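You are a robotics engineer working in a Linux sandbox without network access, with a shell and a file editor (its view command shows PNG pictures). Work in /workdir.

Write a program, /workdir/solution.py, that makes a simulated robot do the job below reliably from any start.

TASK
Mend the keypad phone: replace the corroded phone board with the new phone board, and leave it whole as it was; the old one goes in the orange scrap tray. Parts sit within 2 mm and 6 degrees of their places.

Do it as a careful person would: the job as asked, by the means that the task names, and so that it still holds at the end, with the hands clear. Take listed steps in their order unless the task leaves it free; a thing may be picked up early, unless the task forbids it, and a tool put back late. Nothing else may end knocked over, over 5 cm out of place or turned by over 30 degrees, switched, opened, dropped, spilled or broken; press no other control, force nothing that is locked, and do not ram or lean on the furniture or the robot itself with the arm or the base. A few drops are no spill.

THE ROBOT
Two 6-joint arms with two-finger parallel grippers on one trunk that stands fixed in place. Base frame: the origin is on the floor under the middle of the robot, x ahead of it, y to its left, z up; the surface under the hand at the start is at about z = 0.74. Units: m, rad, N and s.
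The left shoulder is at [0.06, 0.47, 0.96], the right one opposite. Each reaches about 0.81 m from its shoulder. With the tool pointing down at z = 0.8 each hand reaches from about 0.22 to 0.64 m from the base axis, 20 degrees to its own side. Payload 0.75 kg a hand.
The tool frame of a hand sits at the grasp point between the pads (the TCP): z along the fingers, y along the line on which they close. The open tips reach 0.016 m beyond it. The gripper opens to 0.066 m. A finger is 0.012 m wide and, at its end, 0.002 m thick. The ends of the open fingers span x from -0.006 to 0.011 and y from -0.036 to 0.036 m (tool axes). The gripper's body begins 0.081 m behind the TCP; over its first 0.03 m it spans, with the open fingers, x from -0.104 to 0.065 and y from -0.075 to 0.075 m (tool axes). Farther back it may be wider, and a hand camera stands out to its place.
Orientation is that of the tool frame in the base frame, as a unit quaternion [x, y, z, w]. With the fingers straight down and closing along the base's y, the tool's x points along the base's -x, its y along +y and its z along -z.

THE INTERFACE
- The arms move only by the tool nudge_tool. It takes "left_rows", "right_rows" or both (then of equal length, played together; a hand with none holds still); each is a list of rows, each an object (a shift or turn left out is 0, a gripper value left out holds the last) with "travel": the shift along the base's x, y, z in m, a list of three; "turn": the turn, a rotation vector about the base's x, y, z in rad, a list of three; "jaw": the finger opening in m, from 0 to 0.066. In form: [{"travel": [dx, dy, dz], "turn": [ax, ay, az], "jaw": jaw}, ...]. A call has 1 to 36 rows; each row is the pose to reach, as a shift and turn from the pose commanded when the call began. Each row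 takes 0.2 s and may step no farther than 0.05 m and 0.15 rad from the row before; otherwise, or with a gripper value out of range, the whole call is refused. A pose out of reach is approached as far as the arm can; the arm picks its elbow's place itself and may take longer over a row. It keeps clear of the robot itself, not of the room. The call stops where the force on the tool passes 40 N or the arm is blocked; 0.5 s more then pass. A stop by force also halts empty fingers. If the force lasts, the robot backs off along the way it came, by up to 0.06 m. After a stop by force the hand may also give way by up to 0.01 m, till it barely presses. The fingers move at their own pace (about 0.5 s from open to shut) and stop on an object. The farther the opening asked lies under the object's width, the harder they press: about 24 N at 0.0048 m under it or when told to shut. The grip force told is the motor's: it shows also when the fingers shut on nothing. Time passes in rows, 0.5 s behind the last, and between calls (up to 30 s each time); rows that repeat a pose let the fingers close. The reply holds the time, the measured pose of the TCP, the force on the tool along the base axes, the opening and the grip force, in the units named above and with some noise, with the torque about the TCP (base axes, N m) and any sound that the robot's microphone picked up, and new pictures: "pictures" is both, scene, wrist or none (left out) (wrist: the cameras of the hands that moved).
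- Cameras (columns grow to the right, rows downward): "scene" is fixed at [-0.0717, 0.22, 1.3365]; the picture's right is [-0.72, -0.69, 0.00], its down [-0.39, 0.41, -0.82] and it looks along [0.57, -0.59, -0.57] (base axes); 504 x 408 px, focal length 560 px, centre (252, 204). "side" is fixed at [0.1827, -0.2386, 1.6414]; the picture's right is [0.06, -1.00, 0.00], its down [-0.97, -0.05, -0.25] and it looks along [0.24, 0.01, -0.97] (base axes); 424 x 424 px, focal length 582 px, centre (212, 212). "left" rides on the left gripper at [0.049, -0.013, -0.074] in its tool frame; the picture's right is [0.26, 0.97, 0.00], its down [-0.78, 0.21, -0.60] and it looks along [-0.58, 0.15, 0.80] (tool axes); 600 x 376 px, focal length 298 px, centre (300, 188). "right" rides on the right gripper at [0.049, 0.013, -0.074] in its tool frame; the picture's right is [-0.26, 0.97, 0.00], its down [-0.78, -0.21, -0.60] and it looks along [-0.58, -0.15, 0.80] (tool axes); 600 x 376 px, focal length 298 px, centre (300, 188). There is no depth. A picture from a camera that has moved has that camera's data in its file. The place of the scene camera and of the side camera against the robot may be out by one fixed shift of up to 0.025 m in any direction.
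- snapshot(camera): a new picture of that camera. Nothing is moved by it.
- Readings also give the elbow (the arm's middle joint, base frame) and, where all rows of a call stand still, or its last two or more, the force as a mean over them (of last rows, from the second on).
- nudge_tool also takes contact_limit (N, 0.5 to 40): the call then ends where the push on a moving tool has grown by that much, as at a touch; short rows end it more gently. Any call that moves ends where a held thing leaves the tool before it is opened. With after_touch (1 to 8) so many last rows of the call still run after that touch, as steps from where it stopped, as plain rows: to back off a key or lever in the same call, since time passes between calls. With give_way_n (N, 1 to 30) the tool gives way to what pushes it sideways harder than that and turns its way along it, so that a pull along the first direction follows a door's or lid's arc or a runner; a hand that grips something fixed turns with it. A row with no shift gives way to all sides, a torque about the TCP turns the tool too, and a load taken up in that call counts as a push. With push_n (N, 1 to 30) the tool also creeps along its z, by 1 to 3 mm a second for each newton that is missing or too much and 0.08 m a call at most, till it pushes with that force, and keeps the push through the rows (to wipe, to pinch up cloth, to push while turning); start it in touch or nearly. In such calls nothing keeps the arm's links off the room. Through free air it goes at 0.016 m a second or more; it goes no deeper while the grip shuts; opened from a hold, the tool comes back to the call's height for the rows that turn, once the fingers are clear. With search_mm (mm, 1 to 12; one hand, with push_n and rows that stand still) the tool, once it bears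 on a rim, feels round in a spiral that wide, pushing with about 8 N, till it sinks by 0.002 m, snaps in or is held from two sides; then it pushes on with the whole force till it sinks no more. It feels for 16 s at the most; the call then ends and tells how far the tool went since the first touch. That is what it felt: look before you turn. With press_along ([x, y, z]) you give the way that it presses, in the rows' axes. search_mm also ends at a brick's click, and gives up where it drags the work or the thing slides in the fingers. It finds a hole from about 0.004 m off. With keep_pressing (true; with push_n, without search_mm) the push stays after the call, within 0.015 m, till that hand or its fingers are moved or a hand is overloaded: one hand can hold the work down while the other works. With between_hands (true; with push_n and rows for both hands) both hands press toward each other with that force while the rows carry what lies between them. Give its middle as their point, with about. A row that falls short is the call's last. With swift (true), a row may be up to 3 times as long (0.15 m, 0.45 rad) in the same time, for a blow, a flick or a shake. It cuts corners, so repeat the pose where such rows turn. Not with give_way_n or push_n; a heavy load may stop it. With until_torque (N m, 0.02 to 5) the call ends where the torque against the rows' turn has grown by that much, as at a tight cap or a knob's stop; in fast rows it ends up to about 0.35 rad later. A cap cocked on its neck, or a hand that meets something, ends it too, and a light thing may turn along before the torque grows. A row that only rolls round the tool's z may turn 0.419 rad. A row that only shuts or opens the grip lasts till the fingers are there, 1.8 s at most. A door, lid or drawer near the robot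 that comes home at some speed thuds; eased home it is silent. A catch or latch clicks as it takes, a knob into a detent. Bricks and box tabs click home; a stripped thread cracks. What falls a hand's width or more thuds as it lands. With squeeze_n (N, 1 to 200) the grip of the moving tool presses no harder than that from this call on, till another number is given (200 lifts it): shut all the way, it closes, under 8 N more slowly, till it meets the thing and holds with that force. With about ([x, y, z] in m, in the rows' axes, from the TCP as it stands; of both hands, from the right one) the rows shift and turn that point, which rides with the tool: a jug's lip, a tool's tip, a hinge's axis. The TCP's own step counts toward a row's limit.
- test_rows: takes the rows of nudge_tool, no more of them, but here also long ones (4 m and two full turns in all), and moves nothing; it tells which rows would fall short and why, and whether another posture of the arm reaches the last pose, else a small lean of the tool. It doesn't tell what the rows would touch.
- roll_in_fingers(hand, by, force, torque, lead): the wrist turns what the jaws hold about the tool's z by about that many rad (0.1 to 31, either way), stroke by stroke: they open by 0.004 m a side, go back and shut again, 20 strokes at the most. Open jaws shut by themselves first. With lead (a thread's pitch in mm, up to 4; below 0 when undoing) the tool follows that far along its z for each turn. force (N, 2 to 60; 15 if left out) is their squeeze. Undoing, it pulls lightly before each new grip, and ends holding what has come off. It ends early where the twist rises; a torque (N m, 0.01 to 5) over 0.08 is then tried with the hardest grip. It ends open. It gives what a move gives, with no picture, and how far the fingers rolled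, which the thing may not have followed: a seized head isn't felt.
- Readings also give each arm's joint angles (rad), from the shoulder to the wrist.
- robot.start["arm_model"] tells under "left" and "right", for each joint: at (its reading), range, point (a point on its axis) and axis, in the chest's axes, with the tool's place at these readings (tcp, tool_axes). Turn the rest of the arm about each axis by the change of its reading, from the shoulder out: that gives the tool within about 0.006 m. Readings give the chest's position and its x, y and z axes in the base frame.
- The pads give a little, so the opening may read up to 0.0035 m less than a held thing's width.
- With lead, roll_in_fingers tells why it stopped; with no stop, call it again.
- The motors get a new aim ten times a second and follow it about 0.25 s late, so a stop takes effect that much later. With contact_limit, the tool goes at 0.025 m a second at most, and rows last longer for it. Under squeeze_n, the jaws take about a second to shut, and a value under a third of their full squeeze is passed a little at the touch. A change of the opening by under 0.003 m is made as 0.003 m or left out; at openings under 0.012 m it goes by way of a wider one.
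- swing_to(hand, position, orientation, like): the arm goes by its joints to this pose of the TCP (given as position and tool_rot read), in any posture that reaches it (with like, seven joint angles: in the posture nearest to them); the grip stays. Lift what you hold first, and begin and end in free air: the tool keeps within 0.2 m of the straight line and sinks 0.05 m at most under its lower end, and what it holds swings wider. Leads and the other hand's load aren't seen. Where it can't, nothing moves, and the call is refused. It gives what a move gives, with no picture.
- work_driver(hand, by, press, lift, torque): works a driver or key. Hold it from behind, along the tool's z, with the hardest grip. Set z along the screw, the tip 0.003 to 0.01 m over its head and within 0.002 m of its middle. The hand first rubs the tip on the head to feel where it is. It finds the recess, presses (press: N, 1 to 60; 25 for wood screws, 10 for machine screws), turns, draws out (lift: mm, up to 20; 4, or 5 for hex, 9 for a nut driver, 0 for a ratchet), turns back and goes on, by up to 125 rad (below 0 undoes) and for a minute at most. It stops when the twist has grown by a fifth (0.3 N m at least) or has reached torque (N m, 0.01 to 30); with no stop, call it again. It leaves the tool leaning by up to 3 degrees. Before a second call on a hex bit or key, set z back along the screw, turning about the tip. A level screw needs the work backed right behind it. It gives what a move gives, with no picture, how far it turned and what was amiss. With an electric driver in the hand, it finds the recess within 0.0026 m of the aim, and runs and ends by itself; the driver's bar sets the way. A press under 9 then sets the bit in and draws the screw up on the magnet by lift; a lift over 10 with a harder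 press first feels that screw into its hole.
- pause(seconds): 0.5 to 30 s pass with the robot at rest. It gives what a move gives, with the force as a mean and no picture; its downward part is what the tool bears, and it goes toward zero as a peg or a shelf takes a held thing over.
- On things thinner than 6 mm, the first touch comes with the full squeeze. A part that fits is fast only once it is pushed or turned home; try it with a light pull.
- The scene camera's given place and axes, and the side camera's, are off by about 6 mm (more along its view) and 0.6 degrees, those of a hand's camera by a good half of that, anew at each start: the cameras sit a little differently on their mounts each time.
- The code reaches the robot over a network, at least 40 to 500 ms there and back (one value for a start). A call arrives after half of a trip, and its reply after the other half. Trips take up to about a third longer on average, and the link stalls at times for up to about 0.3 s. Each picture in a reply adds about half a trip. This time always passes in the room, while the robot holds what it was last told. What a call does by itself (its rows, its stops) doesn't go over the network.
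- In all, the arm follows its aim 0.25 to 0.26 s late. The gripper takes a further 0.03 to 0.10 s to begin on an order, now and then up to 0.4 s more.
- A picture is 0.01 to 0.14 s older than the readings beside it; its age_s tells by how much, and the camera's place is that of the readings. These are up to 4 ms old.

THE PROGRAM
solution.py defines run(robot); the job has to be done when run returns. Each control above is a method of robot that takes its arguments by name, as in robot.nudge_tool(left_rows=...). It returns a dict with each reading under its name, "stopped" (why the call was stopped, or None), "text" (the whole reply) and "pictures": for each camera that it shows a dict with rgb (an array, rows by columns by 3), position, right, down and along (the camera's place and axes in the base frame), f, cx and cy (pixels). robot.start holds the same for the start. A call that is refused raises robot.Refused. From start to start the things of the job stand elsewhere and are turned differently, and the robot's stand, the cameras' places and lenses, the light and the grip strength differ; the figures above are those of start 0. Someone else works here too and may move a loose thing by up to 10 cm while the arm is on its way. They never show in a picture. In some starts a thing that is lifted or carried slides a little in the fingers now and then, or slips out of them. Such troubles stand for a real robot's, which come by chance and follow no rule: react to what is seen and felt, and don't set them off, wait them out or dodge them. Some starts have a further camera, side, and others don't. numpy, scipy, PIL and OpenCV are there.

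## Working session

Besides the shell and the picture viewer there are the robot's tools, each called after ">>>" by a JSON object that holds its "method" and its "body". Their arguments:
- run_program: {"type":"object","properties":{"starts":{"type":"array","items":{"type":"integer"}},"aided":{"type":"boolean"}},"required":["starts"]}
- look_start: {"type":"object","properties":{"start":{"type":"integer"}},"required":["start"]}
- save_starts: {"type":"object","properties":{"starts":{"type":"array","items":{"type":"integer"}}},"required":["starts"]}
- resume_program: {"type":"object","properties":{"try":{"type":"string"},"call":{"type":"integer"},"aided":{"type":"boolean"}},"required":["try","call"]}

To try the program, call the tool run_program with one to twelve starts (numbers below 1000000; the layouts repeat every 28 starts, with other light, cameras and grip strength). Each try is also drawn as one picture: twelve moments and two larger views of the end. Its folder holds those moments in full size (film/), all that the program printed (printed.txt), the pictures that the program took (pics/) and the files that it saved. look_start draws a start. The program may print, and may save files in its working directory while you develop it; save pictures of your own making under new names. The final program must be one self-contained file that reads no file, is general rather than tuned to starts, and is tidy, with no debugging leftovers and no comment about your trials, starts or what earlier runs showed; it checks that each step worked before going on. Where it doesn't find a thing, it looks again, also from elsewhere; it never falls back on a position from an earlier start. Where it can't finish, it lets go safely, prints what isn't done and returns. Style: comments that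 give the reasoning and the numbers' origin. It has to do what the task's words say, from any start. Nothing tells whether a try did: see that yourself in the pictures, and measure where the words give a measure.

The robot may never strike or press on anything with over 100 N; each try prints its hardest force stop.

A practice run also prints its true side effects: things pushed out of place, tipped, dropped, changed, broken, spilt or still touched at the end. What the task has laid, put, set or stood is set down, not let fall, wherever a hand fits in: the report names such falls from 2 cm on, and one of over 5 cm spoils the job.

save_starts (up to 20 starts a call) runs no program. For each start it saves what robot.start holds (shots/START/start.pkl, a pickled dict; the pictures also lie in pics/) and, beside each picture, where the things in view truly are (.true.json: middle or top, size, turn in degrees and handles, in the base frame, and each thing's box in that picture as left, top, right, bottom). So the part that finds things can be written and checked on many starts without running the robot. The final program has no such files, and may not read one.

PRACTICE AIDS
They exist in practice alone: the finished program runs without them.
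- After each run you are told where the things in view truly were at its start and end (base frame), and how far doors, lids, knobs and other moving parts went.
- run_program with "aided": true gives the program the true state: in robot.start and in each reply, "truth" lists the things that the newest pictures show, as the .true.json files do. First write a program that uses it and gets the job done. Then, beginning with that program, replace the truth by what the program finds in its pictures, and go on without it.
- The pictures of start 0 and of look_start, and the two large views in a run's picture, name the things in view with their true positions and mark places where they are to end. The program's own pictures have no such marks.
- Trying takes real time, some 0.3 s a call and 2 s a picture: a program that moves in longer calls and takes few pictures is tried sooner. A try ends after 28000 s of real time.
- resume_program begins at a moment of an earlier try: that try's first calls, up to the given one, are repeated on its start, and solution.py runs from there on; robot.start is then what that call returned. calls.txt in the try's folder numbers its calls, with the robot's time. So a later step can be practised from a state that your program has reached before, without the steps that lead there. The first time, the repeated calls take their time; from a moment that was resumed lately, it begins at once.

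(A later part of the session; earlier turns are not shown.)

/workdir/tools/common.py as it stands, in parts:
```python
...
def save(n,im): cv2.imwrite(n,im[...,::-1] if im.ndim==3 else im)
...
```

>>> {"method": "run_program", "body": {"starts": [244,245,246,247,248,249,250,251,252,253,254,255]}}

```text
start 244: the program ran to its end; ended at 675 s after 555 calls; force stops 0; side effects: none; picture: runs/079_start244/film.png
truly, at the start (base frame, m): new phone board middle [0.378, -0.145, 0.755], turned -77.0 degrees; small phone screen middle [0.467, -0.245, 0.782], turned -90.0 degrees; black keypad middle [0.418, -0.245, 0.783], turned -90.0 degrees; red front cover middle [0.445, -0.245, 0.78], turned -90.0 degrees; scrap top [0.445, -0.05, 0.744], turned -90.0 degrees; woofer middle [0.315, 0.105, 0.756], turned -90.0 degrees; woofer middle [0.405, 0.105, 0.756], turned -90.0 degrees; blue board rest middle [0.377, -0.145, 0.746], turned -77.0 degrees; orange scrap tray middle [0.445, -0.05, 0.751], turned -90.0 degrees; green parts rest middle [0.43, -0.425, 0.746], turned -90.0 degrees; grey parts rest middle [0.43, -0.35, 0.746], turned -90.0 degrees; tweeter middle [0.49, 0.105, 0.752], turned -90.0 degrees; grey front panel middle [0.405, 0.197, 0.748], turned -90.0 degrees; phone holder middle [0.445, -0.245, 0.762], turned -90.0 degrees; phone leaflet middle [0.628, -0.27, 0.887], turned -88.0 degrees; brown speaker cabinet middle [0.405, 0.3, 0.771], turned -90.0 degrees
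truly, at the end (base frame, m): new phone board middle [0.446, -0.245, 0.779], turned -90.0 degrees; small phone screen middle [0.467, -0.245, 0.782], turned -90.0 degrees; black keypad middle [0.417, -0.246, 0.783], turned -90.0 degrees; red front cover middle [0.445, -0.245, 0.78], turned -90.0 degrees; corroded phone board middle [0.447, -0.05, 0.747], turned -90.0 degrees; scrap top [0.445, -0.05, 0.744], turned -90.0 degrees; phone holder middle [0.445, -0.245, 0.762], turned -90.0 degrees; phone leaflet middle [0.628, -0.27, 0.887], turned -88.0 degrees; grey parts rest middle [0.43, -0.35, 0.746], turned -90.0 degrees; blue board rest middle [0.377, -0.145, 0.746], turned -77.0 degrees; green parts rest middle [0.43, -0.425, 0.746], turned -90.0 degrees; orange scrap tray middle [0.445, -0.05, 0.751], turned -90.0 degrees; woofer middle [0.315, 0.105, 0.756], turned -90.0 degrees; brown speaker cabinet middle [0.405, 0.3, 0.771], turned -90.0 degrees; grey front panel middle [0.405, 0.197, 0.748], turned -90.0 degrees; woofer middle [0.405, 0.105, 0.756], turned -90.0 degrees
The phone is mended and the old board is in the tray.

start 245: the program ran to its end; ended at 801 s after 592 calls; force stops 0; side effects: none; picture: runs/079_start245/film.png
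truly, at the start (base frame, m): new phone board middle [0.471, -0.139, 0.755], turned -94.0 degrees; small phone screen middle [0.467, -0.245, 0.782], turned -90.0 degrees; black keypad middle [0.418, -0.245, 0.783], turned -90.0 degrees; red front cover middle [0.445, -0.245, 0.78], turned -90.0 degrees; scrap top [0.445, -0.05, 0.744], turned -90.0 degrees; woofer middle [0.315, 0.105, 0.756], turned -90.0 degrees; orange scrap tray middle [0.445, -0.05, 0.751], turned -90.0 degrees; woofer middle [0.405, 0.105, 0.756], turned -90.0 degrees; tweeter middle [0.49, 0.105, 0.752], turned -90.0 degrees; blue board rest middle [0.47, -0.139, 0.746], turned -94.0 degrees; grey front panel middle [0.405, 0.197, 0.748], turned -90.0 degrees; phone holder middle [0.445, -0.245, 0.762], turned -90.0 degrees; green parts rest middle [0.43, -0.425, 0.746], turned -90.0 degrees; grey parts rest middle [0.43, -0.35, 0.746], turned -90.0 degrees; phone leaflet middle [0.616, -0.234, 0.887], turned -91.0 degrees; brown speaker cabinet middle [0.405, 0.3, 0.771], turned -90.0 degrees
truly, at the end (base frame, m): new phone board middle [0.447, -0.245, 0.779], turned -90.0 degrees; small phone screen middle [0.467, -0.245, 0.782], turned -90.0 degrees; black keypad middle [0.418, -0.245, 0.783], turned -90.0 degrees; red front cover middle [0.445, -0.245, 0.78], turned -90.0 degrees; corroded phone board middle [0.449, -0.053, 0.747], turned -90.0 degrees; scrap top [0.445, -0.052, 0.744], turned -90.0 degrees; phone holder middle [0.445, -0.245, 0.762], turned -90.0 degrees; phone leaflet middle [0.616, -0.234, 0.887], turned -91.0 degrees; blue board rest middle [0.47, -0.139, 0.746], turned -94.0 degrees; grey parts rest middle [0.43, -0.35, 0.746], turned -90.0 degrees; green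 parts rest middle [0.43, -0.425, 0.746], turned -90.0 degrees; orange scrap tray middle [0.445, -0.052, 0.751], turned -90.0 degrees; woofer middle [0.315, 0.105, 0.756], turned -90.0 degrees; brown speaker cabinet middle [0.405, 0.3, 0.771], turned -90.0 degrees; grey front panel middle [0.405, 0.197, 0.748], turned -90.0 degrees; woofer middle [0.405, 0.105, 0.756], turned -90.0 degrees
a move was stopped in row 7 (right hand): the held thing left the tool; the commanded pose is now the measured one
the screen has slipped out of the fingers
the hand bears on something
The phone is mended and the old board is in the tray.

start 246: the program ran to its end; ended at 800 s after 566 calls; force stops 0; side effects: none; picture: runs/079_start246/film.png
truly, at the start (base frame, m): new phone board middle [0.466, -0.143, 0.755], turned -91.0 degrees; small phone screen middle [0.517, -0.245, 0.782], turned -90.0 degrees; black keypad middle [0.468, -0.245, 0.783], turned -90.0 degrees; red front cover middle [0.495, -0.245, 0.78], turned -90.0 degrees; scrap top [0.495, -0.05, 0.744], turned -90.0 degrees; woofer middle [0.365, 0.105, 0.756], turned -90.0 degrees; woofer middle [0.455, 0.105, 0.756], turned -90.0 degrees; orange scrap tray middle [0.495, -0.05, 0.751], turned -90.0 degrees; green parts rest middle [0.48, -0.425, 0.746], turned -90.0 degrees; grey parts rest middle [0.48, -0.35, 0.746], turned -90.0 degrees; grey front panel middle [0.455, 0.197, 0.748], turned -90.0 degrees; tweeter middle [0.54, 0.105, 0.752], turned -90.0 degrees; blue board rest middle [0.465, -0.143, 0.746], turned -91.0 degrees; phone holder middle [0.495, -0.245, 0.762], turned -90.0 degrees; brown speaker cabinet middle [0.455, 0.3, 0.771], turned -90.0 degrees;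 phone leaflet middle [0.682, -0.185, 0.887], turned -91.0 degrees
truly, at the end (base frame, m): new phone board middle [0.497, -0.244, 0.779], turned -90.0 degrees; small phone screen middle [0.517, -0.245, 0.782], turned -90.0 degrees; black keypad middle [0.468, -0.245, 0.783], turned -90.0 degrees; red front cover middle [0.495, -0.245, 0.78], turned -90.0 degrees; corroded phone board middle [0.497, -0.049, 0.747], turned -90.0 degrees; scrap top [0.495, -0.05, 0.744], turned -90.0 degrees; phone holder middle [0.495, -0.245, 0.762], turned -90.0 degrees; blue board rest middle [0.465, -0.143, 0.746], turned -91.0 degrees; grey parts rest middle [0.48, -0.35, 0.746], turned -90.0 degrees; phone leaflet middle [0.682, -0.185, 0.887], turned -91.0 degrees; green parts rest middle [0.48, -0.425, 0.746], turned -90.0 degrees; orange scrap tray middle [0.495, -0.05, 0.751], turned -90.0 degrees; woofer middle [0.365, 0.105, 0.756], turned -90.0 degrees; brown speaker cabinet middle [0.455, 0.3, 0.771], turned -90.0 degrees; grey front panel middle [0.455, 0.197, 0.748], turned -90.0 degrees; woofer middle [0.455, 0.105, 0.756], turned -90.0 degrees
a move was stopped in row 8 (right hand): the held thing left the tool; the commanded pose is now the measured one
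the old board has slipped out of the fingers
The phone is mended and the old board is in the tray.

start 247: the program ran to its end; ended at 692 s after 530 calls; force stops 0; side effects: none; picture: runs/079_start247/film.png
truly, at the start (base frame, m): new phone board middle [0.419, -0.128, 0.755], turned -94.0 degrees; small phone screen middle [0.467, -0.245, 0.782], turned -90.0 degrees; black keypad middle [0.418, -0.245, 0.783], turned -90.0 degrees; red front cover middle [0.445, -0.245, 0.78], turned -90.0 degrees; scrap top [0.445, -0.05, 0.744], turned -90.0 degrees; woofer middle [0.315, 0.105, 0.756], turned -90.0 degrees; woofer middle [0.405, 0.105, 0.756], turned -90.0 degrees; orange scrap tray middle [0.445, -0.05, 0.751], turned -90.0 degrees; blue board rest middle [0.418, -0.128, 0.746], turned -94.0 degrees; tweeter middle [0.49, 0.105, 0.752], turned -90.0 degrees; green parts rest middle [0.43, -0.425, 0.746], turned -90.0 degrees; grey front panel middle [0.405, 0.197, 0.748], turned -90.0 degrees; grey parts rest middle [0.43, -0.35, 0.746], turned -90.0 degrees; phone leaflet middle [0.625, -0.286, 0.887], turned -92.0 degrees; phone holder middle [0.445, -0.245, 0.762], turned -90.0 degrees; brown speaker cabinet middle [0.405, 0.3, 0.771], turned -90.0 degrees
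truly, at the end (base frame, m): new phone board middle [0.447, -0.245, 0.779], turned -90.0 degrees; small phone screen middle [0.468, -0.245, 0.782], turned -90.0 degrees; black keypad middle [0.417, -0.246, 0.783], turned -90.0 degrees; red front cover middle [0.445, -0.245, 0.78], turned -90.0 degrees; corroded phone board middle [0.446, -0.051, 0.747], turned -90.0 degrees; scrap top [0.445, -0.051, 0.744], turned -90.0 degrees; phone holder middle [0.445, -0.245, 0.762], turned -90.0 degrees; phone leaflet middle [0.625, -0.286, 0.887], turned -92.0 degrees; grey parts rest middle [0.43, -0.35, 0.746], turned -90.0 degrees; blue board rest middle [0.418, -0.128, 0.746], turned -94.0 degrees; green parts rest middle [0.43, -0.425, 0.746], turned -90.0 degrees; orange scrap tray middle [0.445, -0.051, 0.751], turned -90.0 degrees; woofer middle [0.315, 0.105, 0.756], turned -90.0 degrees; brown speaker cabinet middle [0.405, 0.3, 0.771], turned -90.0 degrees; grey front panel middle [0.405, 0.197, 0.748], turned -90.0 degrees; woofer middle [0.405, 0.105, 0.756], turned -90.0 degrees
The phone is mended and the old board is in the tray.

start 248: the program ran to its end; ended at 634 s after 522 calls; force stops 0; side effects: none; picture: runs/079_start248/film.png
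truly, at the start (base frame, m): new phone board middle [0.468, -0.15, 0.755], turned -89.0 degrees; small phone screen middle [0.467, -0.245, 0.782], turned -90.0 degrees; black keypad middle [0.418, -0.245, 0.783], turned -90.0 degrees; red front cover middle [0.445, -0.245, 0.78], turned -90.0 degrees; scrap top [0.445, -0.05, 0.744], turned -90.0 degrees; woofer middle [0.315, 0.105, 0.756], turned -90.0 degrees; orange scrap tray middle [0.445, -0.05, 0.751], turned -90.0 degrees; woofer middle [0.405, 0.105, 0.756], turned -90.0 degrees; grey parts rest middle [0.43, -0.35, 0.746], turned -90.0 degrees; green parts rest middle [0.43, -0.425, 0.746], turned -90.0 degrees; phone leaflet middle [0.616, -0.264, 0.887], turned -91.0 degrees; phone holder middle [0.445, -0.245, 0.762], turned -90.0 degrees; blue board rest middle [0.467, -0.15, 0.746], turned -89.0 degrees; tweeter middle [0.49, 0.105, 0.752], turned -90.0 degrees; grey front panel middle [0.405, 0.197, 0.748], turned -90.0 degrees; brown speaker cabinet middle [0.405, 0.3, 0.771], turned -90.0 degrees
truly, at the end (base frame, m): new phone board middle [0.447, -0.245, 0.779], turned -90.0 degrees; small phone screen middle [0.467, -0.245, 0.782], turned -90.0 degrees; black keypad middle [0.418, -0.245, 0.783], turned -90.0 degrees; red front cover middle [0.445, -0.245, 0.78], turned -90.0 degrees; corroded phone board middle [0.446, -0.049, 0.747], turned -90.0 degrees; scrap top [0.445, -0.05, 0.744], turned -90.0 degrees; phone holder middle [0.445, -0.245, 0.762], turned -90.0 degrees; phone leaflet middle [0.616, -0.264, 0.887], turned -91.0 degrees; blue board rest middle [0.467, -0.15, 0.746], turned -89.0 degrees; grey parts rest middle [0.43, -0.35, 0.746], turned -90.0 degrees; green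 parts rest middle [0.43, -0.425, 0.746], turned -90.0 degrees; orange scrap tray middle [0.445, -0.05, 0.751], turned -90.0 degrees; woofer middle [0.315, 0.105, 0.756], turned -90.0 degrees; brown speaker cabinet middle [0.405, 0.3, 0.771], turned -90.0 degrees; grey front panel middle [0.405, 0.197, 0.748], turned -90.0 degrees; woofer middle [0.405, 0.105, 0.756], turned -90.0 degrees
The phone is mended and the old board is in the tray.

start 249: the program ran to its end; ended at 856 s after 655 calls; force stops 0; side effects: none; picture: runs/079_start249/film.png
truly, at the start (base frame, m): new phone board middle [0.429, -0.147, 0.755], turned -93.0 degrees; small phone screen middle [0.467, -0.245, 0.782], turned -90.0 degrees; black keypad middle [0.418, -0.245, 0.783], turned -90.0 degrees; red front cover middle [0.445, -0.245, 0.78], turned -90.0 degrees; scrap top [0.445, -0.05, 0.744], turned -90.0 degrees; woofer middle [0.315, 0.105, 0.756], turned -90.0 degrees; woofer middle [0.405, 0.105, 0.756], turned -90.0 degrees; green parts rest middle [0.43, -0.425, 0.746], turned -90.0 degrees; orange scrap tray middle [0.445, -0.05, 0.751], turned -90.0 degrees; grey parts rest middle [0.43, -0.35, 0.746], turned -90.0 degrees; tweeter middle [0.49, 0.105, 0.752], turned -90.0 degrees; grey front panel middle [0.405, 0.197, 0.748], turned -90.0 degrees; blue board rest middle [0.428, -0.147, 0.746], turned -93.0 degrees; phone holder middle [0.445, -0.245, 0.762], turned -90.0 degrees; phone leaflet middle [0.62, -0.25, 0.887], turned -89.0 degrees; brown speaker cabinet middle [0.405, 0.3, 0.771], turned -90.0 degrees
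truly, at the end (base frame, m): new phone board middle [0.446, -0.245, 0.779], turned -90.0 degrees; small phone screen middle [0.467, -0.245, 0.782], turned -90.0 degrees; black keypad middle [0.417, -0.245, 0.783], turned -90.0 degrees; red front cover middle [0.445, -0.245, 0.78], turned -90.0 degrees; corroded phone board middle [0.446, -0.05, 0.747], turned -90.0 degrees; scrap top [0.445, -0.05, 0.744], turned -90.0 degrees; phone holder middle [0.445, -0.245, 0.762], turned -90.0 degrees; phone leaflet middle [0.62, -0.25, 0.887], turned -89.0 degrees; blue board rest middle [0.428, -0.147, 0.746], turned -93.0 degrees; grey parts rest middle [0.43, -0.35, 0.746], turned -90.0 degrees; green parts rest middle [0.43, -0.425, 0.746], turned -90.0 degrees; orange scrap tray middle [0.445, -0.05, 0.751], turned -90.0 degrees; woofer middle [0.315, 0.105, 0.756], turned -90.0 degrees; brown speaker cabinet middle [0.405, 0.3, 0.771], turned -90.0 degrees; grey front panel middle [0.405, 0.197, 0.748], turned -90.0 degrees; woofer middle [0.405, 0.105, 0.756], turned -90.0 degrees
the earpiece is not seen under the fingers
a move was stopped in row 4 (right hand): the held thing left the tool; the commanded pose is now the measured one
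the keypad has slipped out of the fingers
The phone is mended and the old board is in the tray.

start 250: the program ran to its end; ended at 718 s after 505 calls; force stops 0; side effects: none; picture: runs/079_start250/film.png
truly, at the start (base frame, m): new phone board middle [0.471, -0.147, 0.755], turned -102.0 degrees; small phone screen middle [0.467, -0.245, 0.782], turned -90.0 degrees; black keypad middle [0.418, -0.245, 0.783], turned -90.0 degrees; red front cover middle [0.445, -0.245, 0.78], turned -90.0 degrees; scrap top [0.445, -0.05, 0.744], turned -90.0 degrees; woofer middle [0.315, 0.105, 0.756], turned -90.0 degrees; woofer middle [0.405, 0.105, 0.756], turned -90.0 degrees; orange scrap tray middle [0.445, -0.05, 0.751], turned -90.0 degrees; grey parts rest middle [0.43, -0.35, 0.746], turned -90.0 degrees; phone holder middle [0.445, -0.245, 0.762], turned -90.0 degrees; green parts rest middle [0.43, -0.425, 0.746], turned -90.0 degrees; blue board rest middle [0.47, -0.147, 0.746], turned -102.0 degrees; tweeter middle [0.49, 0.105, 0.752], turned -90.0 degrees; grey front panel middle [0.405, 0.197, 0.748], turned -90.0 degrees; phone leaflet middle [0.629, -0.235, 0.887], turned -92.0 degrees; brown speaker cabinet middle [0.405, 0.3, 0.771], turned -90.0 degrees
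truly, at the end (base frame, m): new phone board middle [0.447, -0.245, 0.779], turned -90.0 degrees; small phone screen middle [0.468, -0.245, 0.782], turned -90.0 degrees; black keypad middle [0.418, -0.245, 0.783], turned -90.0 degrees; red front cover middle [0.445, -0.245, 0.78], turned -90.0 degrees; corroded phone board middle [0.448, -0.048, 0.747], turned -90.0 degrees; scrap top [0.445, -0.047, 0.744], turned -90.0 degrees; phone holder middle [0.445, -0.245, 0.762], turned -90.0 degrees; blue board rest middle [0.47, -0.147, 0.746], turned -102.0 degrees; phone leaflet middle [0.629, -0.235, 0.887], turned -92.0 degrees; grey parts rest middle [0.43, -0.35, 0.746], turned -90.0 degrees; green parts rest middle [0.43, -0.425, 0.746], turned -90.0 degrees; orange scrap tray middle [0.445, -0.047, 0.751], turned -90.0 degrees; woofer middle [0.315, 0.105, 0.756], turned -90.0 degrees; brown speaker cabinet middle [0.405, 0.3, 0.771], turned -90.0 degrees; grey front panel middle [0.405, 0.197, 0.748], turned -90.0 degrees; woofer middle [0.405, 0.105, 0.756], turned -90.0 degrees
The phone is mended and the old board is in the tray.

start 251: the program ran to its end; ended at 695 s after 488 calls; force stops 0; side effects: none; picture: runs/079_start251/film.png
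truly, at the start (base frame, m): new phone board middle [0.489, -0.145, 0.755], turned -85.0 degrees; small phone screen middle [0.517, -0.245, 0.782], turned -90.0 degrees; black keypad middle [0.468, -0.245, 0.783], turned -90.0 degrees; red front cover middle [0.495, -0.245, 0.78], turned -90.0 degrees; scrap top [0.487, -0.043, 0.744], turned -95.0 degrees; woofer middle [0.365, 0.105, 0.756], turned -90.0 degrees; orange scrap tray middle [0.487, -0.043, 0.751], turned -95.0 degrees; grey parts rest middle [0.48, -0.35, 0.746], turned -90.0 degrees; woofer middle [0.455, 0.105, 0.756], turned -90.0 degrees; green parts rest middle [0.48, -0.425, 0.746], turned -90.0 degrees; phone holder middle [0.495, -0.245, 0.762], turned -90.0 degrees; blue board rest middle [0.488, -0.145, 0.746], turned -85.0 degrees; tweeter middle [0.54, 0.105, 0.752], turned -90.0 degrees; grey front panel middle [0.455, 0.197, 0.748], turned -90.0 degrees; phone leaflet middle [0.683, -0.213, 0.887], turned -89.0 degrees; brown speaker cabinet middle [0.455, 0.3, 0.771], turned -90.0 degrees
truly, at the end (base frame, m): new phone board middle [0.497, -0.245, 0.779], turned -90.0 degrees; small phone screen middle [0.518, -0.245, 0.782], turned -90.0 degrees; black keypad middle [0.467, -0.245, 0.783], turned -90.0 degrees; red front cover middle [0.495, -0.245, 0.78], turned -90.0 degrees; corroded phone board middle [0.492, -0.043, 0.747], turned -95.0 degrees; scrap top [0.487, -0.043, 0.744], turned -95.0 degrees; phone holder middle [0.495, -0.245, 0.762], turned -90.0 degrees; blue board rest middle [0.488, -0.145, 0.746], turned -85.0 degrees; grey parts rest middle [0.48, -0.35, 0.746], turned -90.0 degrees; phone leaflet middle [0.683, -0.213, 0.887], turned -89.0 degrees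; green parts rest middle [0.48, -0.425, 0.746], turned -90.0 degrees; orange scrap tray middle [0.487, -0.043, 0.751], turned -95.0 degrees; woofer middle [0.365, 0.105, 0.756], turned -90.0 degrees; brown speaker cabinet middle [0.455, 0.3, 0.771], turned -90.0 degrees; grey front panel middle [0.455, 0.197, 0.748], turned -90.0 degrees; woofer middle [0.455, 0.105, 0.756], turned -90.0 degrees
The phone is mended and the old board is in the tray.

start 252: the program ran to its end; ended at 706 s after 543 calls; force stops 0; side effects: none; picture: runs/079_start252/film.png
truly, at the start (base frame, m): new phone board middle [0.441, -0.15, 0.755], turned -89.0 degrees; small phone screen middle [0.467, -0.245, 0.782], turned -90.0 degrees; black keypad middle [0.418, -0.245, 0.783], turned -90.0 degrees; red front cover middle [0.445, -0.245, 0.78], turned -90.0 degrees; scrap top [0.445, -0.05, 0.744], turned -90.0 degrees; woofer middle [0.315, 0.105, 0.756], turned -90.0 degrees; woofer middle [0.405, 0.105, 0.756], turned -90.0 degrees; orange scrap tray middle [0.445, -0.05, 0.751], turned -90.0 degrees; tweeter middle [0.49, 0.105, 0.752], turned -90.0 degrees; grey front panel middle [0.405, 0.197, 0.748], turned -90.0 degrees; blue board rest middle [0.44, -0.15, 0.746], turned -89.0 degrees; grey parts rest middle [0.43, -0.35, 0.746], turned -90.0 degrees; green parts rest middle [0.43, -0.425, 0.746], turned -90.0 degrees; phone holder middle [0.445, -0.245, 0.762], turned -90.0 degrees; brown speaker cabinet middle [0.405, 0.3, 0.771], turned -90.0 degrees; phone leaflet middle [0.625, -0.273, 0.887], turned -88.0 degrees
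truly, at the end (base frame, m): new phone board middle [0.447, -0.245, 0.779], turned -90.0 degrees; small phone screen middle [0.468, -0.244, 0.782], turned -90.0 degrees; black keypad middle [0.419, -0.245, 0.783], turned -90.0 degrees; red front cover middle [0.445, -0.245, 0.78], turned -90.0 degrees; corroded phone board middle [0.446, -0.051, 0.747], turned -89.0 degrees; scrap top [0.445, -0.051, 0.744], turned -90.0 degrees; phone holder middle [0.445, -0.245, 0.762], turned -90.0 degrees; blue board rest middle [0.44, -0.15, 0.746], turned -89.0 degrees; phone leaflet middle [0.625, -0.273, 0.887], turned -88.0 degrees; grey parts rest middle [0.43, -0.35, 0.746], turned -90.0 degrees; green parts rest middle [0.43, -0.425, 0.746], turned -90.0 degrees; orange scrap tray middle [0.445, -0.051, 0.751], turned -90.0 degrees; woofer middle [0.315, 0.105, 0.756], turned -90.0 degrees; brown speaker cabinet middle [0.405, 0.3, 0.771], turned -90.0 degrees; grey front panel middle [0.405, 0.197, 0.748], turned -90.0 degrees; woofer middle [0.405, 0.105, 0.756], turned -90.0 degrees
The phone is mended and the old board is in the tray.

start 253: the program ran to its end; ended at 889 s after 637 calls; force stops 0; side effects: none; picture: runs/079_start253/film.png
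truly, at the start (base frame, m): new phone board middle [0.511, -0.149, 0.755], turned -85.0 degrees; small phone screen middle [0.517, -0.245, 0.782], turned -90.0 degrees; black keypad middle [0.468, -0.245, 0.783], turned -90.0 degrees; red front cover middle [0.495, -0.245, 0.78], turned -90.0 degrees; scrap top [0.495, -0.05, 0.744], turned -90.0 degrees; woofer middle [0.365, 0.105, 0.756], turned -90.0 degrees; woofer middle [0.455, 0.105, 0.756], turned -90.0 degrees; green parts rest middle [0.48, -0.425, 0.746], turned -90.0 degrees; orange scrap tray middle [0.495, -0.05, 0.751], turned -90.0 degrees; grey parts rest middle [0.48, -0.35, 0.746], turned -90.0 degrees; tweeter middle [0.54, 0.105, 0.752], turned -90.0 degrees; grey front panel middle [0.455, 0.197, 0.748], turned -90.0 degrees; phone holder middle [0.495, -0.245, 0.762], turned -90.0 degrees; blue board rest middle [0.51, -0.149, 0.746], turned -85.0 degrees; brown speaker cabinet middle [0.455, 0.3, 0.771], turned -90.0 degrees; phone leaflet middle [0.674, -0.244, 0.887], turned -91.0 degrees
truly, at the end (base frame, m): new phone board middle [0.496, -0.245, 0.779], turned -90.0 degrees; small phone screen middle [0.518, -0.245, 0.782], turned -90.0 degrees; black keypad middle [0.468, -0.245, 0.783], turned -90.0 degrees; red front cover middle [0.495, -0.245, 0.78], turned -90.0 degrees; corroded phone board middle [0.498, -0.046, 0.747], turned -90.0 degrees; scrap top [0.496, -0.05, 0.744], turned -90.0 degrees; phone holder middle [0.495, -0.245, 0.762], turned -90.0 degrees; phone leaflet middle [0.674, -0.244, 0.887], turned -91.0 degrees; blue board rest middle [0.51, -0.149, 0.746], turned -85.0 degrees; grey parts rest middle [0.48, -0.35, 0.746], turned -90.0 degrees; green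 parts rest middle [0.48, -0.425, 0.746], turned -90.0 degrees; orange scrap tray middle [0.496, -0.05, 0.751], turned -90.0 degrees; woofer middle [0.365, 0.105, 0.756], turned -90.0 degrees; brown speaker cabinet middle [0.455, 0.3, 0.771], turned -90.0 degrees; grey front panel middle [0.455, 0.197, 0.748], turned -90.0 degrees; woofer middle [0.455, 0.105, 0.756], turned -90.0 degrees
The phone is mended and the old board is in the tray.

start 254: the program ran to its end; ended at 672 s after 496 calls; force stops 0; side effects: none; picture: runs/079_start254/film.png
truly, at the start (base frame, m): new phone board middle [0.442, -0.144, 0.755], turned -87.0 degrees; small phone screen middle [0.467, -0.245, 0.782], turned -90.0 degrees; black keypad middle [0.418, -0.245, 0.783], turned -90.0 degrees; red front cover middle [0.445, -0.245, 0.78], turned -90.0 degrees; scrap top [0.457, -0.056, 0.744], turned -81.0 degrees; woofer middle [0.315, 0.105, 0.756], turned -90.0 degrees; woofer middle [0.405, 0.105, 0.756], turned -90.0 degrees; orange scrap tray middle [0.457, -0.056, 0.751], turned -81.0 degrees; blue board rest middle [0.441, -0.144, 0.746], turned -87.0 degrees; green parts rest middle [0.43, -0.425, 0.746], turned -90.0 degrees; grey parts rest middle [0.43, -0.35, 0.746], turned -90.0 degrees; tweeter middle [0.49, 0.105, 0.752], turned -90.0 degrees; phone holder middle [0.445, -0.245, 0.762], turned -90.0 degrees; grey front panel middle [0.405, 0.197, 0.748], turned -90.0 degrees; phone leaflet middle [0.619, -0.243, 0.887], turned -89.0 degrees; brown speaker cabinet middle [0.405, 0.3, 0.771], turned -90.0 degrees
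truly, at the end (base frame, m): new phone board middle [0.447, -0.245, 0.779], turned -90.0 degrees; small phone screen middle [0.468, -0.245, 0.782], turned -90.0 degrees; black keypad middle [0.418, -0.245, 0.783], turned -90.0 degrees; red front cover middle [0.445, -0.245, 0.78], turned -90.0 degrees; corroded phone board middle [0.456, -0.057, 0.747], turned -80.0 degrees; scrap top [0.457, -0.056, 0.744], turned -80.0 degrees; phone holder middle [0.445, -0.245, 0.762], turned -90.0 degrees; phone leaflet middle [0.619, -0.243, 0.887], turned -89.0 degrees; blue board rest middle [0.441, -0.144, 0.746], turned -87.0 degrees; grey parts rest middle [0.43, -0.35, 0.746], turned -90.0 degrees; green parts rest middle [0.43, -0.425, 0.746], turned -90.0 degrees; orange scrap tray middle [0.457, -0.056, 0.751], turned -80.0 degrees; woofer middle [0.315, 0.105, 0.756], turned -90.0 degrees; brown speaker cabinet middle [0.405, 0.3, 0.771], turned -90.0 degrees; grey front panel middle [0.405, 0.197, 0.748], turned -90.0 degrees; woofer middle [0.405, 0.105, 0.756], turned -90.0 degrees
The phone is mended and the old board is in the tray.

start 255: the program ran to its end; ended at 846 s after 655 calls; force stops 0; side effects: none; picture: runs/079_start255/film.png
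truly, at the start (base frame, m): new phone board middle [0.466, -0.139, 0.755], turned -79.0 degrees; small phone screen middle [0.517, -0.245, 0.782], turned -90.0 degrees; black keypad middle [0.468, -0.245, 0.783], turned -90.0 degrees; red front cover middle [0.495, -0.245, 0.78], turned -90.0 degrees; scrap top [0.495, -0.05, 0.744], turned -90.0 degrees; woofer middle [0.365, 0.105, 0.756], turned -90.0 degrees; woofer middle [0.455, 0.105, 0.756], turned -90.0 degrees; orange scrap tray middle [0.495, -0.05, 0.751], turned -90.0 degrees; blue board rest middle [0.465, -0.139, 0.746], turned -79.0 degrees; grey front panel middle [0.455, 0.197, 0.748], turned -90.0 degrees; tweeter middle [0.54, 0.105, 0.752], turned -90.0 degrees; green parts rest middle [0.48, -0.425, 0.746], turned -90.0 degrees; phone holder middle [0.495, -0.245, 0.762], turned -90.0 degrees; grey parts rest middle [0.48, -0.35, 0.746], turned -90.0 degrees; brown speaker cabinet middle [0.455, 0.3, 0.771], turned -90.0 degrees; phone leaflet middle [0.679, -0.238, 0.887], turned -92.0 degrees
truly, at the end (base frame, m): new phone board middle [0.497, -0.245, 0.779], turned -90.0 degrees; small phone screen middle [0.518, -0.245, 0.782], turned -90.0 degrees; black keypad middle [0.468, -0.245, 0.783], turned -90.0 degrees; red front cover middle [0.495, -0.245, 0.78], turned -90.0 degrees; corroded phone board middle [0.498, -0.052, 0.747], turned -90.0 degrees; scrap top [0.495, -0.052, 0.744], turned -89.0 degrees; phone holder middle [0.495, -0.245, 0.762], turned -90.0 degrees; phone leaflet middle [0.679, -0.238, 0.887], turned -92.0 degrees; grey parts rest middle [0.48, -0.35, 0.746], turned -90.0 degrees; blue board rest middle [0.465, -0.139, 0.746], turned -79.0 degrees;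 green parts rest middle [0.48, -0.425, 0.746], turned -90.0 degrees; orange scrap tray middle [0.495, -0.052, 0.751], turned -89.0 degrees; woofer middle [0.365, 0.105, 0.756], turned -90.0 degrees; brown speaker cabinet middle [0.455, 0.3, 0.771], turned -90.0 degrees; grey front panel middle [0.455, 0.197, 0.748], turned -90.0 degrees; woofer middle [0.455, 0.105, 0.756], turned -90.0 degrees
a move was stopped in row 7 (right hand): the held thing left the tool; the commanded pose is now the measured one
the keypad has slipped out of the fingers
The phone is mended and the old board is in the tray.
```

>>> {"method": "run_program", "body": {"starts": [256,257,258,259]}}

```text
start 256: the program ran to its end; ended at 872 s after 697 calls; force stops 0; side effects: none; picture: runs/080_start256/film.png
truly, at the start (base frame, m): new phone board middle [0.418, -0.128, 0.755], turned -92.0 degrees; small phone screen middle [0.467, -0.245, 0.782], turned -90.0 degrees; black keypad middle [0.418, -0.245, 0.783], turned -90.0 degrees; red front cover middle [0.445, -0.245, 0.78], turned -90.0 degrees; scrap top [0.445, -0.05, 0.744], turned -90.0 degrees; woofer middle [0.315, 0.105, 0.756], turned -90.0 degrees; woofer middle [0.405, 0.105, 0.756], turned -90.0 degrees; orange scrap tray middle [0.445, -0.05, 0.751], turned -90.0 degrees; tweeter middle [0.49, 0.105, 0.752], turned -90.0 degrees; blue board rest middle [0.417, -0.128, 0.746], turned -92.0 degrees; grey parts rest middle [0.43, -0.35, 0.746], turned -90.0 degrees; grey front panel middle [0.405, 0.197, 0.748], turned -90.0 degrees; phone holder middle [0.445, -0.245, 0.762], turned -90.0 degrees; green parts rest middle [0.43, -0.425, 0.746], turned -90.0 degrees; phone leaflet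 middle [0.61, -0.217, 0.887], turned -90.0 degrees; brown speaker cabinet middle [0.405, 0.3, 0.771], turned -90.0 degrees
truly, at the end (base frame, m): new phone board middle [0.447, -0.245, 0.779], turned -90.0 degrees; small phone screen middle [0.467, -0.244, 0.782], turned -90.0 degrees; black keypad middle [0.418, -0.245, 0.783], turned -90.0 degrees; red front cover middle [0.445, -0.245, 0.78], turned -91.0 degrees; corroded phone board middle [0.446, -0.05, 0.747], turned -90.0 degrees; scrap top [0.445, -0.05, 0.744], turned -90.0 degrees; phone holder middle [0.445, -0.245, 0.762], turned -90.0 degrees; phone leaflet middle [0.61, -0.217, 0.887], turned -90.0 degrees; grey parts rest middle [0.43, -0.35, 0.746], turned -90.0 degrees; blue board rest middle [0.417, -0.128, 0.746], turned -92.0 degrees; green parts rest middle [0.43, -0.425, 0.746], turned -90.0 degrees; orange scrap tray middle [0.445, -0.05, 0.751], turned -90.0 degrees; woofer middle [0.315, 0.105, 0.756], turned -90.0 degrees; brown speaker cabinet middle [0.405, 0.3, 0.771], turned -90.0 degrees; grey front panel middle [0.405, 0.197, 0.748], turned -90.0 degrees; woofer middle [0.405, 0.105, 0.756], turned -90.0 degrees
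a move was stopped in row 7 (right hand): the held thing left the tool; the commanded pose is now the measured one
the keypad has slipped out of the fingers
a move was stopped in row 3 (right hand): the held thing left the tool; the commanded pose is now the measured one
the keypad has slipped out of the fingers
The phone is mended and the old board is in the tray.

start 257: the program ran to its end; ended at 856 s after 688 calls; force stops 0; side effects: none; picture: runs/080_start257/film.png
truly, at the start (base frame, m): new phone board middle [0.414, -0.143, 0.755], turned -90.0 degrees; small phone screen middle [0.467, -0.245, 0.782], turned -90.0 degrees; black keypad middle [0.418, -0.245, 0.783], turned -90.0 degrees; red front cover middle [0.445, -0.245, 0.78], turned -90.0 degrees; scrap top [0.445, -0.05, 0.744], turned -90.0 degrees; woofer middle [0.315, 0.105, 0.756], turned -90.0 degrees; woofer middle [0.405, 0.105, 0.756], turned -90.0 degrees; grey parts rest middle [0.43, -0.35, 0.746], turned -90.0 degrees; green parts rest middle [0.43, -0.425, 0.746], turned -90.0 degrees; orange scrap tray middle [0.445, -0.05, 0.751], turned -90.0 degrees; phone holder middle [0.445, -0.245, 0.762], turned -90.0 degrees; grey front panel middle [0.405, 0.197, 0.748], turned -90.0 degrees; blue board rest middle [0.413, -0.143, 0.746], turned -90.0 degrees; tweeter middle [0.49, 0.105, 0.752], turned -90.0 degrees; phone leaflet middle [0.624, -0.252, 0.887], turned -89.0 degrees; brown speaker cabinet middle [0.405, 0.3, 0.771], turned -90.0 degrees
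truly, at the end (base frame, m): new phone board middle [0.447, -0.245, 0.779], turned -90.0 degrees; small phone screen middle [0.467, -0.245, 0.782], turned -90.0 degrees; black keypad middle [0.418, -0.245, 0.783], turned -90.0 degrees; red front cover middle [0.445, -0.245, 0.78], turned -90.0 degrees; corroded phone board middle [0.448, -0.05, 0.747], turned -90.0 degrees; scrap top [0.445, -0.05, 0.744], turned -90.0 degrees; phone holder middle [0.445, -0.245, 0.762], turned -90.0 degrees; phone leaflet middle [0.624, -0.252, 0.887], turned -89.0 degrees; grey parts rest middle [0.43, -0.35, 0.746], turned -90.0 degrees; blue board rest middle [0.413, -0.143, 0.746], turned -90.0 degrees; green parts rest middle [0.43, -0.425, 0.746], turned -90.0 degrees; orange scrap tray middle [0.445, -0.05, 0.751], turned -90.0 degrees; woofer middle [0.315, 0.105, 0.756], turned -90.0 degrees; brown speaker cabinet middle [0.405, 0.3, 0.771], turned -90.0 degrees; grey front panel middle [0.405, 0.197, 0.748], turned -90.0 degrees; woofer middle [0.405, 0.105, 0.756], turned -90.0 degrees
a move was stopped in row 7 (right hand): the held thing left the tool; the commanded pose is now the measured one
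the front cover has slipped out of the fingers
The phone is mended and the old board is in the tray.

start 258: the program ran to its end; ended at 679 s after 560 calls; force stops 0; side effects: none; picture: runs/080_start258/film.png
truly, at the start (base frame, m): new phone board middle [0.435, -0.133, 0.755], turned -94.0 degrees; small phone screen middle [0.467, -0.245, 0.782], turned -90.0 degrees; black keypad middle [0.418, -0.245, 0.783], turned -90.0 degrees; red front cover middle [0.445, -0.245, 0.78], turned -90.0 degrees; scrap top [0.445, -0.05, 0.744], turned -90.0 degrees; woofer middle [0.315, 0.105, 0.756], turned -90.0 degrees; woofer middle [0.405, 0.105, 0.756], turned -90.0 degrees; orange scrap tray middle [0.445, -0.05, 0.751], turned -90.0 degrees; blue board rest middle [0.434, -0.133, 0.746], turned -94.0 degrees; grey parts rest middle [0.43, -0.35, 0.746], turned -90.0 degrees; tweeter middle [0.49, 0.105, 0.752], turned -90.0 degrees; phone holder middle [0.445, -0.245, 0.762], turned -90.0 degrees; green parts rest middle [0.43, -0.425, 0.746], turned -90.0 degrees; grey front panel middle [0.405, 0.197, 0.748], turned -90.0 degrees; phone leaflet middle [0.624, -0.25, 0.887], turned -87.0 degrees; brown speaker cabinet middle [0.405, 0.3, 0.771], turned -90.0 degrees
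truly, at the end (base frame, m): new phone board middle [0.446, -0.245, 0.779], turned -90.0 degrees; small phone screen middle [0.467, -0.245, 0.782], turned -90.0 degrees; black keypad middle [0.417, -0.246, 0.783], turned -90.0 degrees; red front cover middle [0.445, -0.245, 0.78], turned -90.0 degrees; corroded phone board middle [0.446, -0.05, 0.747], turned -90.0 degrees; scrap top [0.445, -0.05, 0.744], turned -90.0 degrees; phone holder middle [0.445, -0.245, 0.762], turned -90.0 degrees; phone leaflet middle [0.624, -0.25, 0.887], turned -87.0 degrees; grey parts rest middle [0.43, -0.35, 0.746], turned -90.0 degrees; blue board rest middle [0.434, -0.133, 0.746], turned -94.0 degrees; green parts rest middle [0.43, -0.425, 0.746], turned -90.0 degrees; orange scrap tray middle [0.445, -0.05, 0.751], turned -90.0 degrees; woofer middle [0.315, 0.105, 0.756], turned -90.0 degrees; brown speaker cabinet middle [0.405, 0.3, 0.771], turned -90.0 degrees; grey front panel middle [0.405, 0.197, 0.748], turned -90.0 degrees; woofer middle [0.405, 0.105, 0.756], turned -90.0 degrees
The phone is mended and the old board is in the tray.

start 259: the program ran to its end; ended at 700 s after 596 calls; force stops 0; side effects: none; picture: runs/080_start259/film.png
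truly, at the start (base frame, m): new phone board middle [0.473, -0.141, 0.755], turned -100.0 degrees; small phone screen middle [0.467, -0.245, 0.782], turned -90.0 degrees; black keypad middle [0.418, -0.245, 0.783], turned -90.0 degrees; red front cover middle [0.445, -0.245, 0.78], turned -90.0 degrees; scrap top [0.445, -0.05, 0.744], turned -90.0 degrees; orange scrap tray middle [0.445, -0.05, 0.751], turned -90.0 degrees; woofer middle [0.315, 0.105, 0.756], turned -90.0 degrees; woofer middle [0.405, 0.105, 0.756], turned -90.0 degrees; blue board rest middle [0.472, -0.14, 0.746], turned -100.0 degrees; tweeter middle [0.49, 0.105, 0.752], turned -90.0 degrees; grey front panel middle [0.405, 0.197, 0.748], turned -90.0 degrees; grey parts rest middle [0.43, -0.35, 0.746], turned -90.0 degrees; phone holder middle [0.445, -0.245, 0.762], turned -90.0 degrees; green parts rest middle [0.43, -0.425, 0.746], turned -90.0 degrees; phone leaflet middle [0.626, -0.302, 0.887], turned -89.0 degrees; brown speaker cabinet middle [0.405, 0.3, 0.771], turned -90.0 degrees
truly, at the end (base frame, m): new phone board middle [0.447, -0.245, 0.779], turned -90.0 degrees; small phone screen middle [0.468, -0.244, 0.782], turned -90.0 degrees; black keypad middle [0.418, -0.245, 0.783], turned -90.0 degrees; red front cover middle [0.445, -0.245, 0.78], turned -90.0 degrees; corroded phone board middle [0.445, -0.051, 0.747], turned -90.0 degrees; scrap top [0.445, -0.05, 0.744], turned -90.0 degrees; phone holder middle [0.445, -0.245, 0.762], turned -90.0 degrees; blue board rest middle [0.472, -0.14, 0.746], turned -100.0 degrees; grey parts rest middle [0.43, -0.35, 0.746], turned -90.0 degrees; phone leaflet middle [0.626, -0.302, 0.887], turned -89.0 degrees;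 green parts rest middle [0.43, -0.425, 0.746], turned -90.0 degrees; orange scrap tray middle [0.445, -0.05, 0.751], turned -90.0 degrees; woofer middle [0.315, 0.105, 0.756], turned -90.0 degrees; brown speaker cabinet middle [0.405, 0.3, 0.771], turned -90.0 degrees; grey front panel middle [0.405, 0.197, 0.748], turned -90.0 degrees; woofer middle [0.405, 0.105, 0.756], turned -90.0 degrees
The phone is mended and the old board is in the tray.
```

```bash
cd /workdir && cmp solution.py runs/080_start259/solution.py && cmp solution.py runs/078_start232/solution.py && echo same && grep -nE "open\(|pickle|imwrite|truth|np\.load|np\.save" solution.py; python3 - <<'E'
import glob
from PIL import Image, ImageDraw
runs=['079_start245','079_start246','079_start249','079_start255','080_start256','080_start257']
ims=[]
for r in runs:
    f=sorted(glob.glob(f'runs/{r}/film/*.png'))[-1]
    im=Image.open(f).convert('RGB')
    w,h=im.size
    im=im.crop((int(.12*w),int(.3*h),int(.8*w),h)).resize((480,400))
    ImageDraw.Draw(im).text((4,4),r,fill=(255,255,0))
    ims.append(im)
S=Image.new('RGB',(1440,800))
for k,im in enumerate(ims): S.paste(im,(480*(k%3),400*(k//3)))
S.save('view/final_ends.png')
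E
```

```text
same
1415:                self.lay_open(form)
1561:    def lay_open(self, form):
1875:            self.lay_open(self.held)
```

View /workdir/view/final_ends.png

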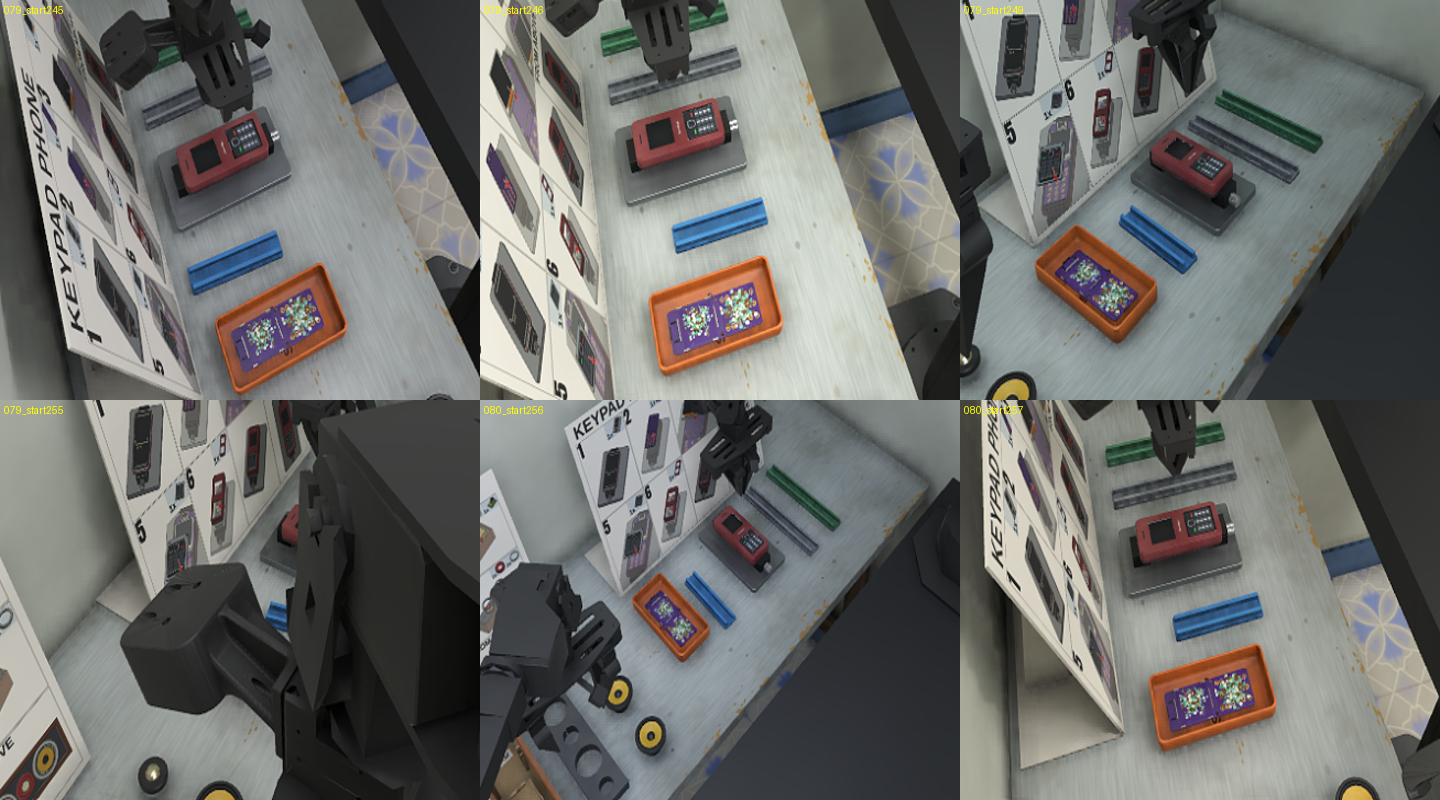

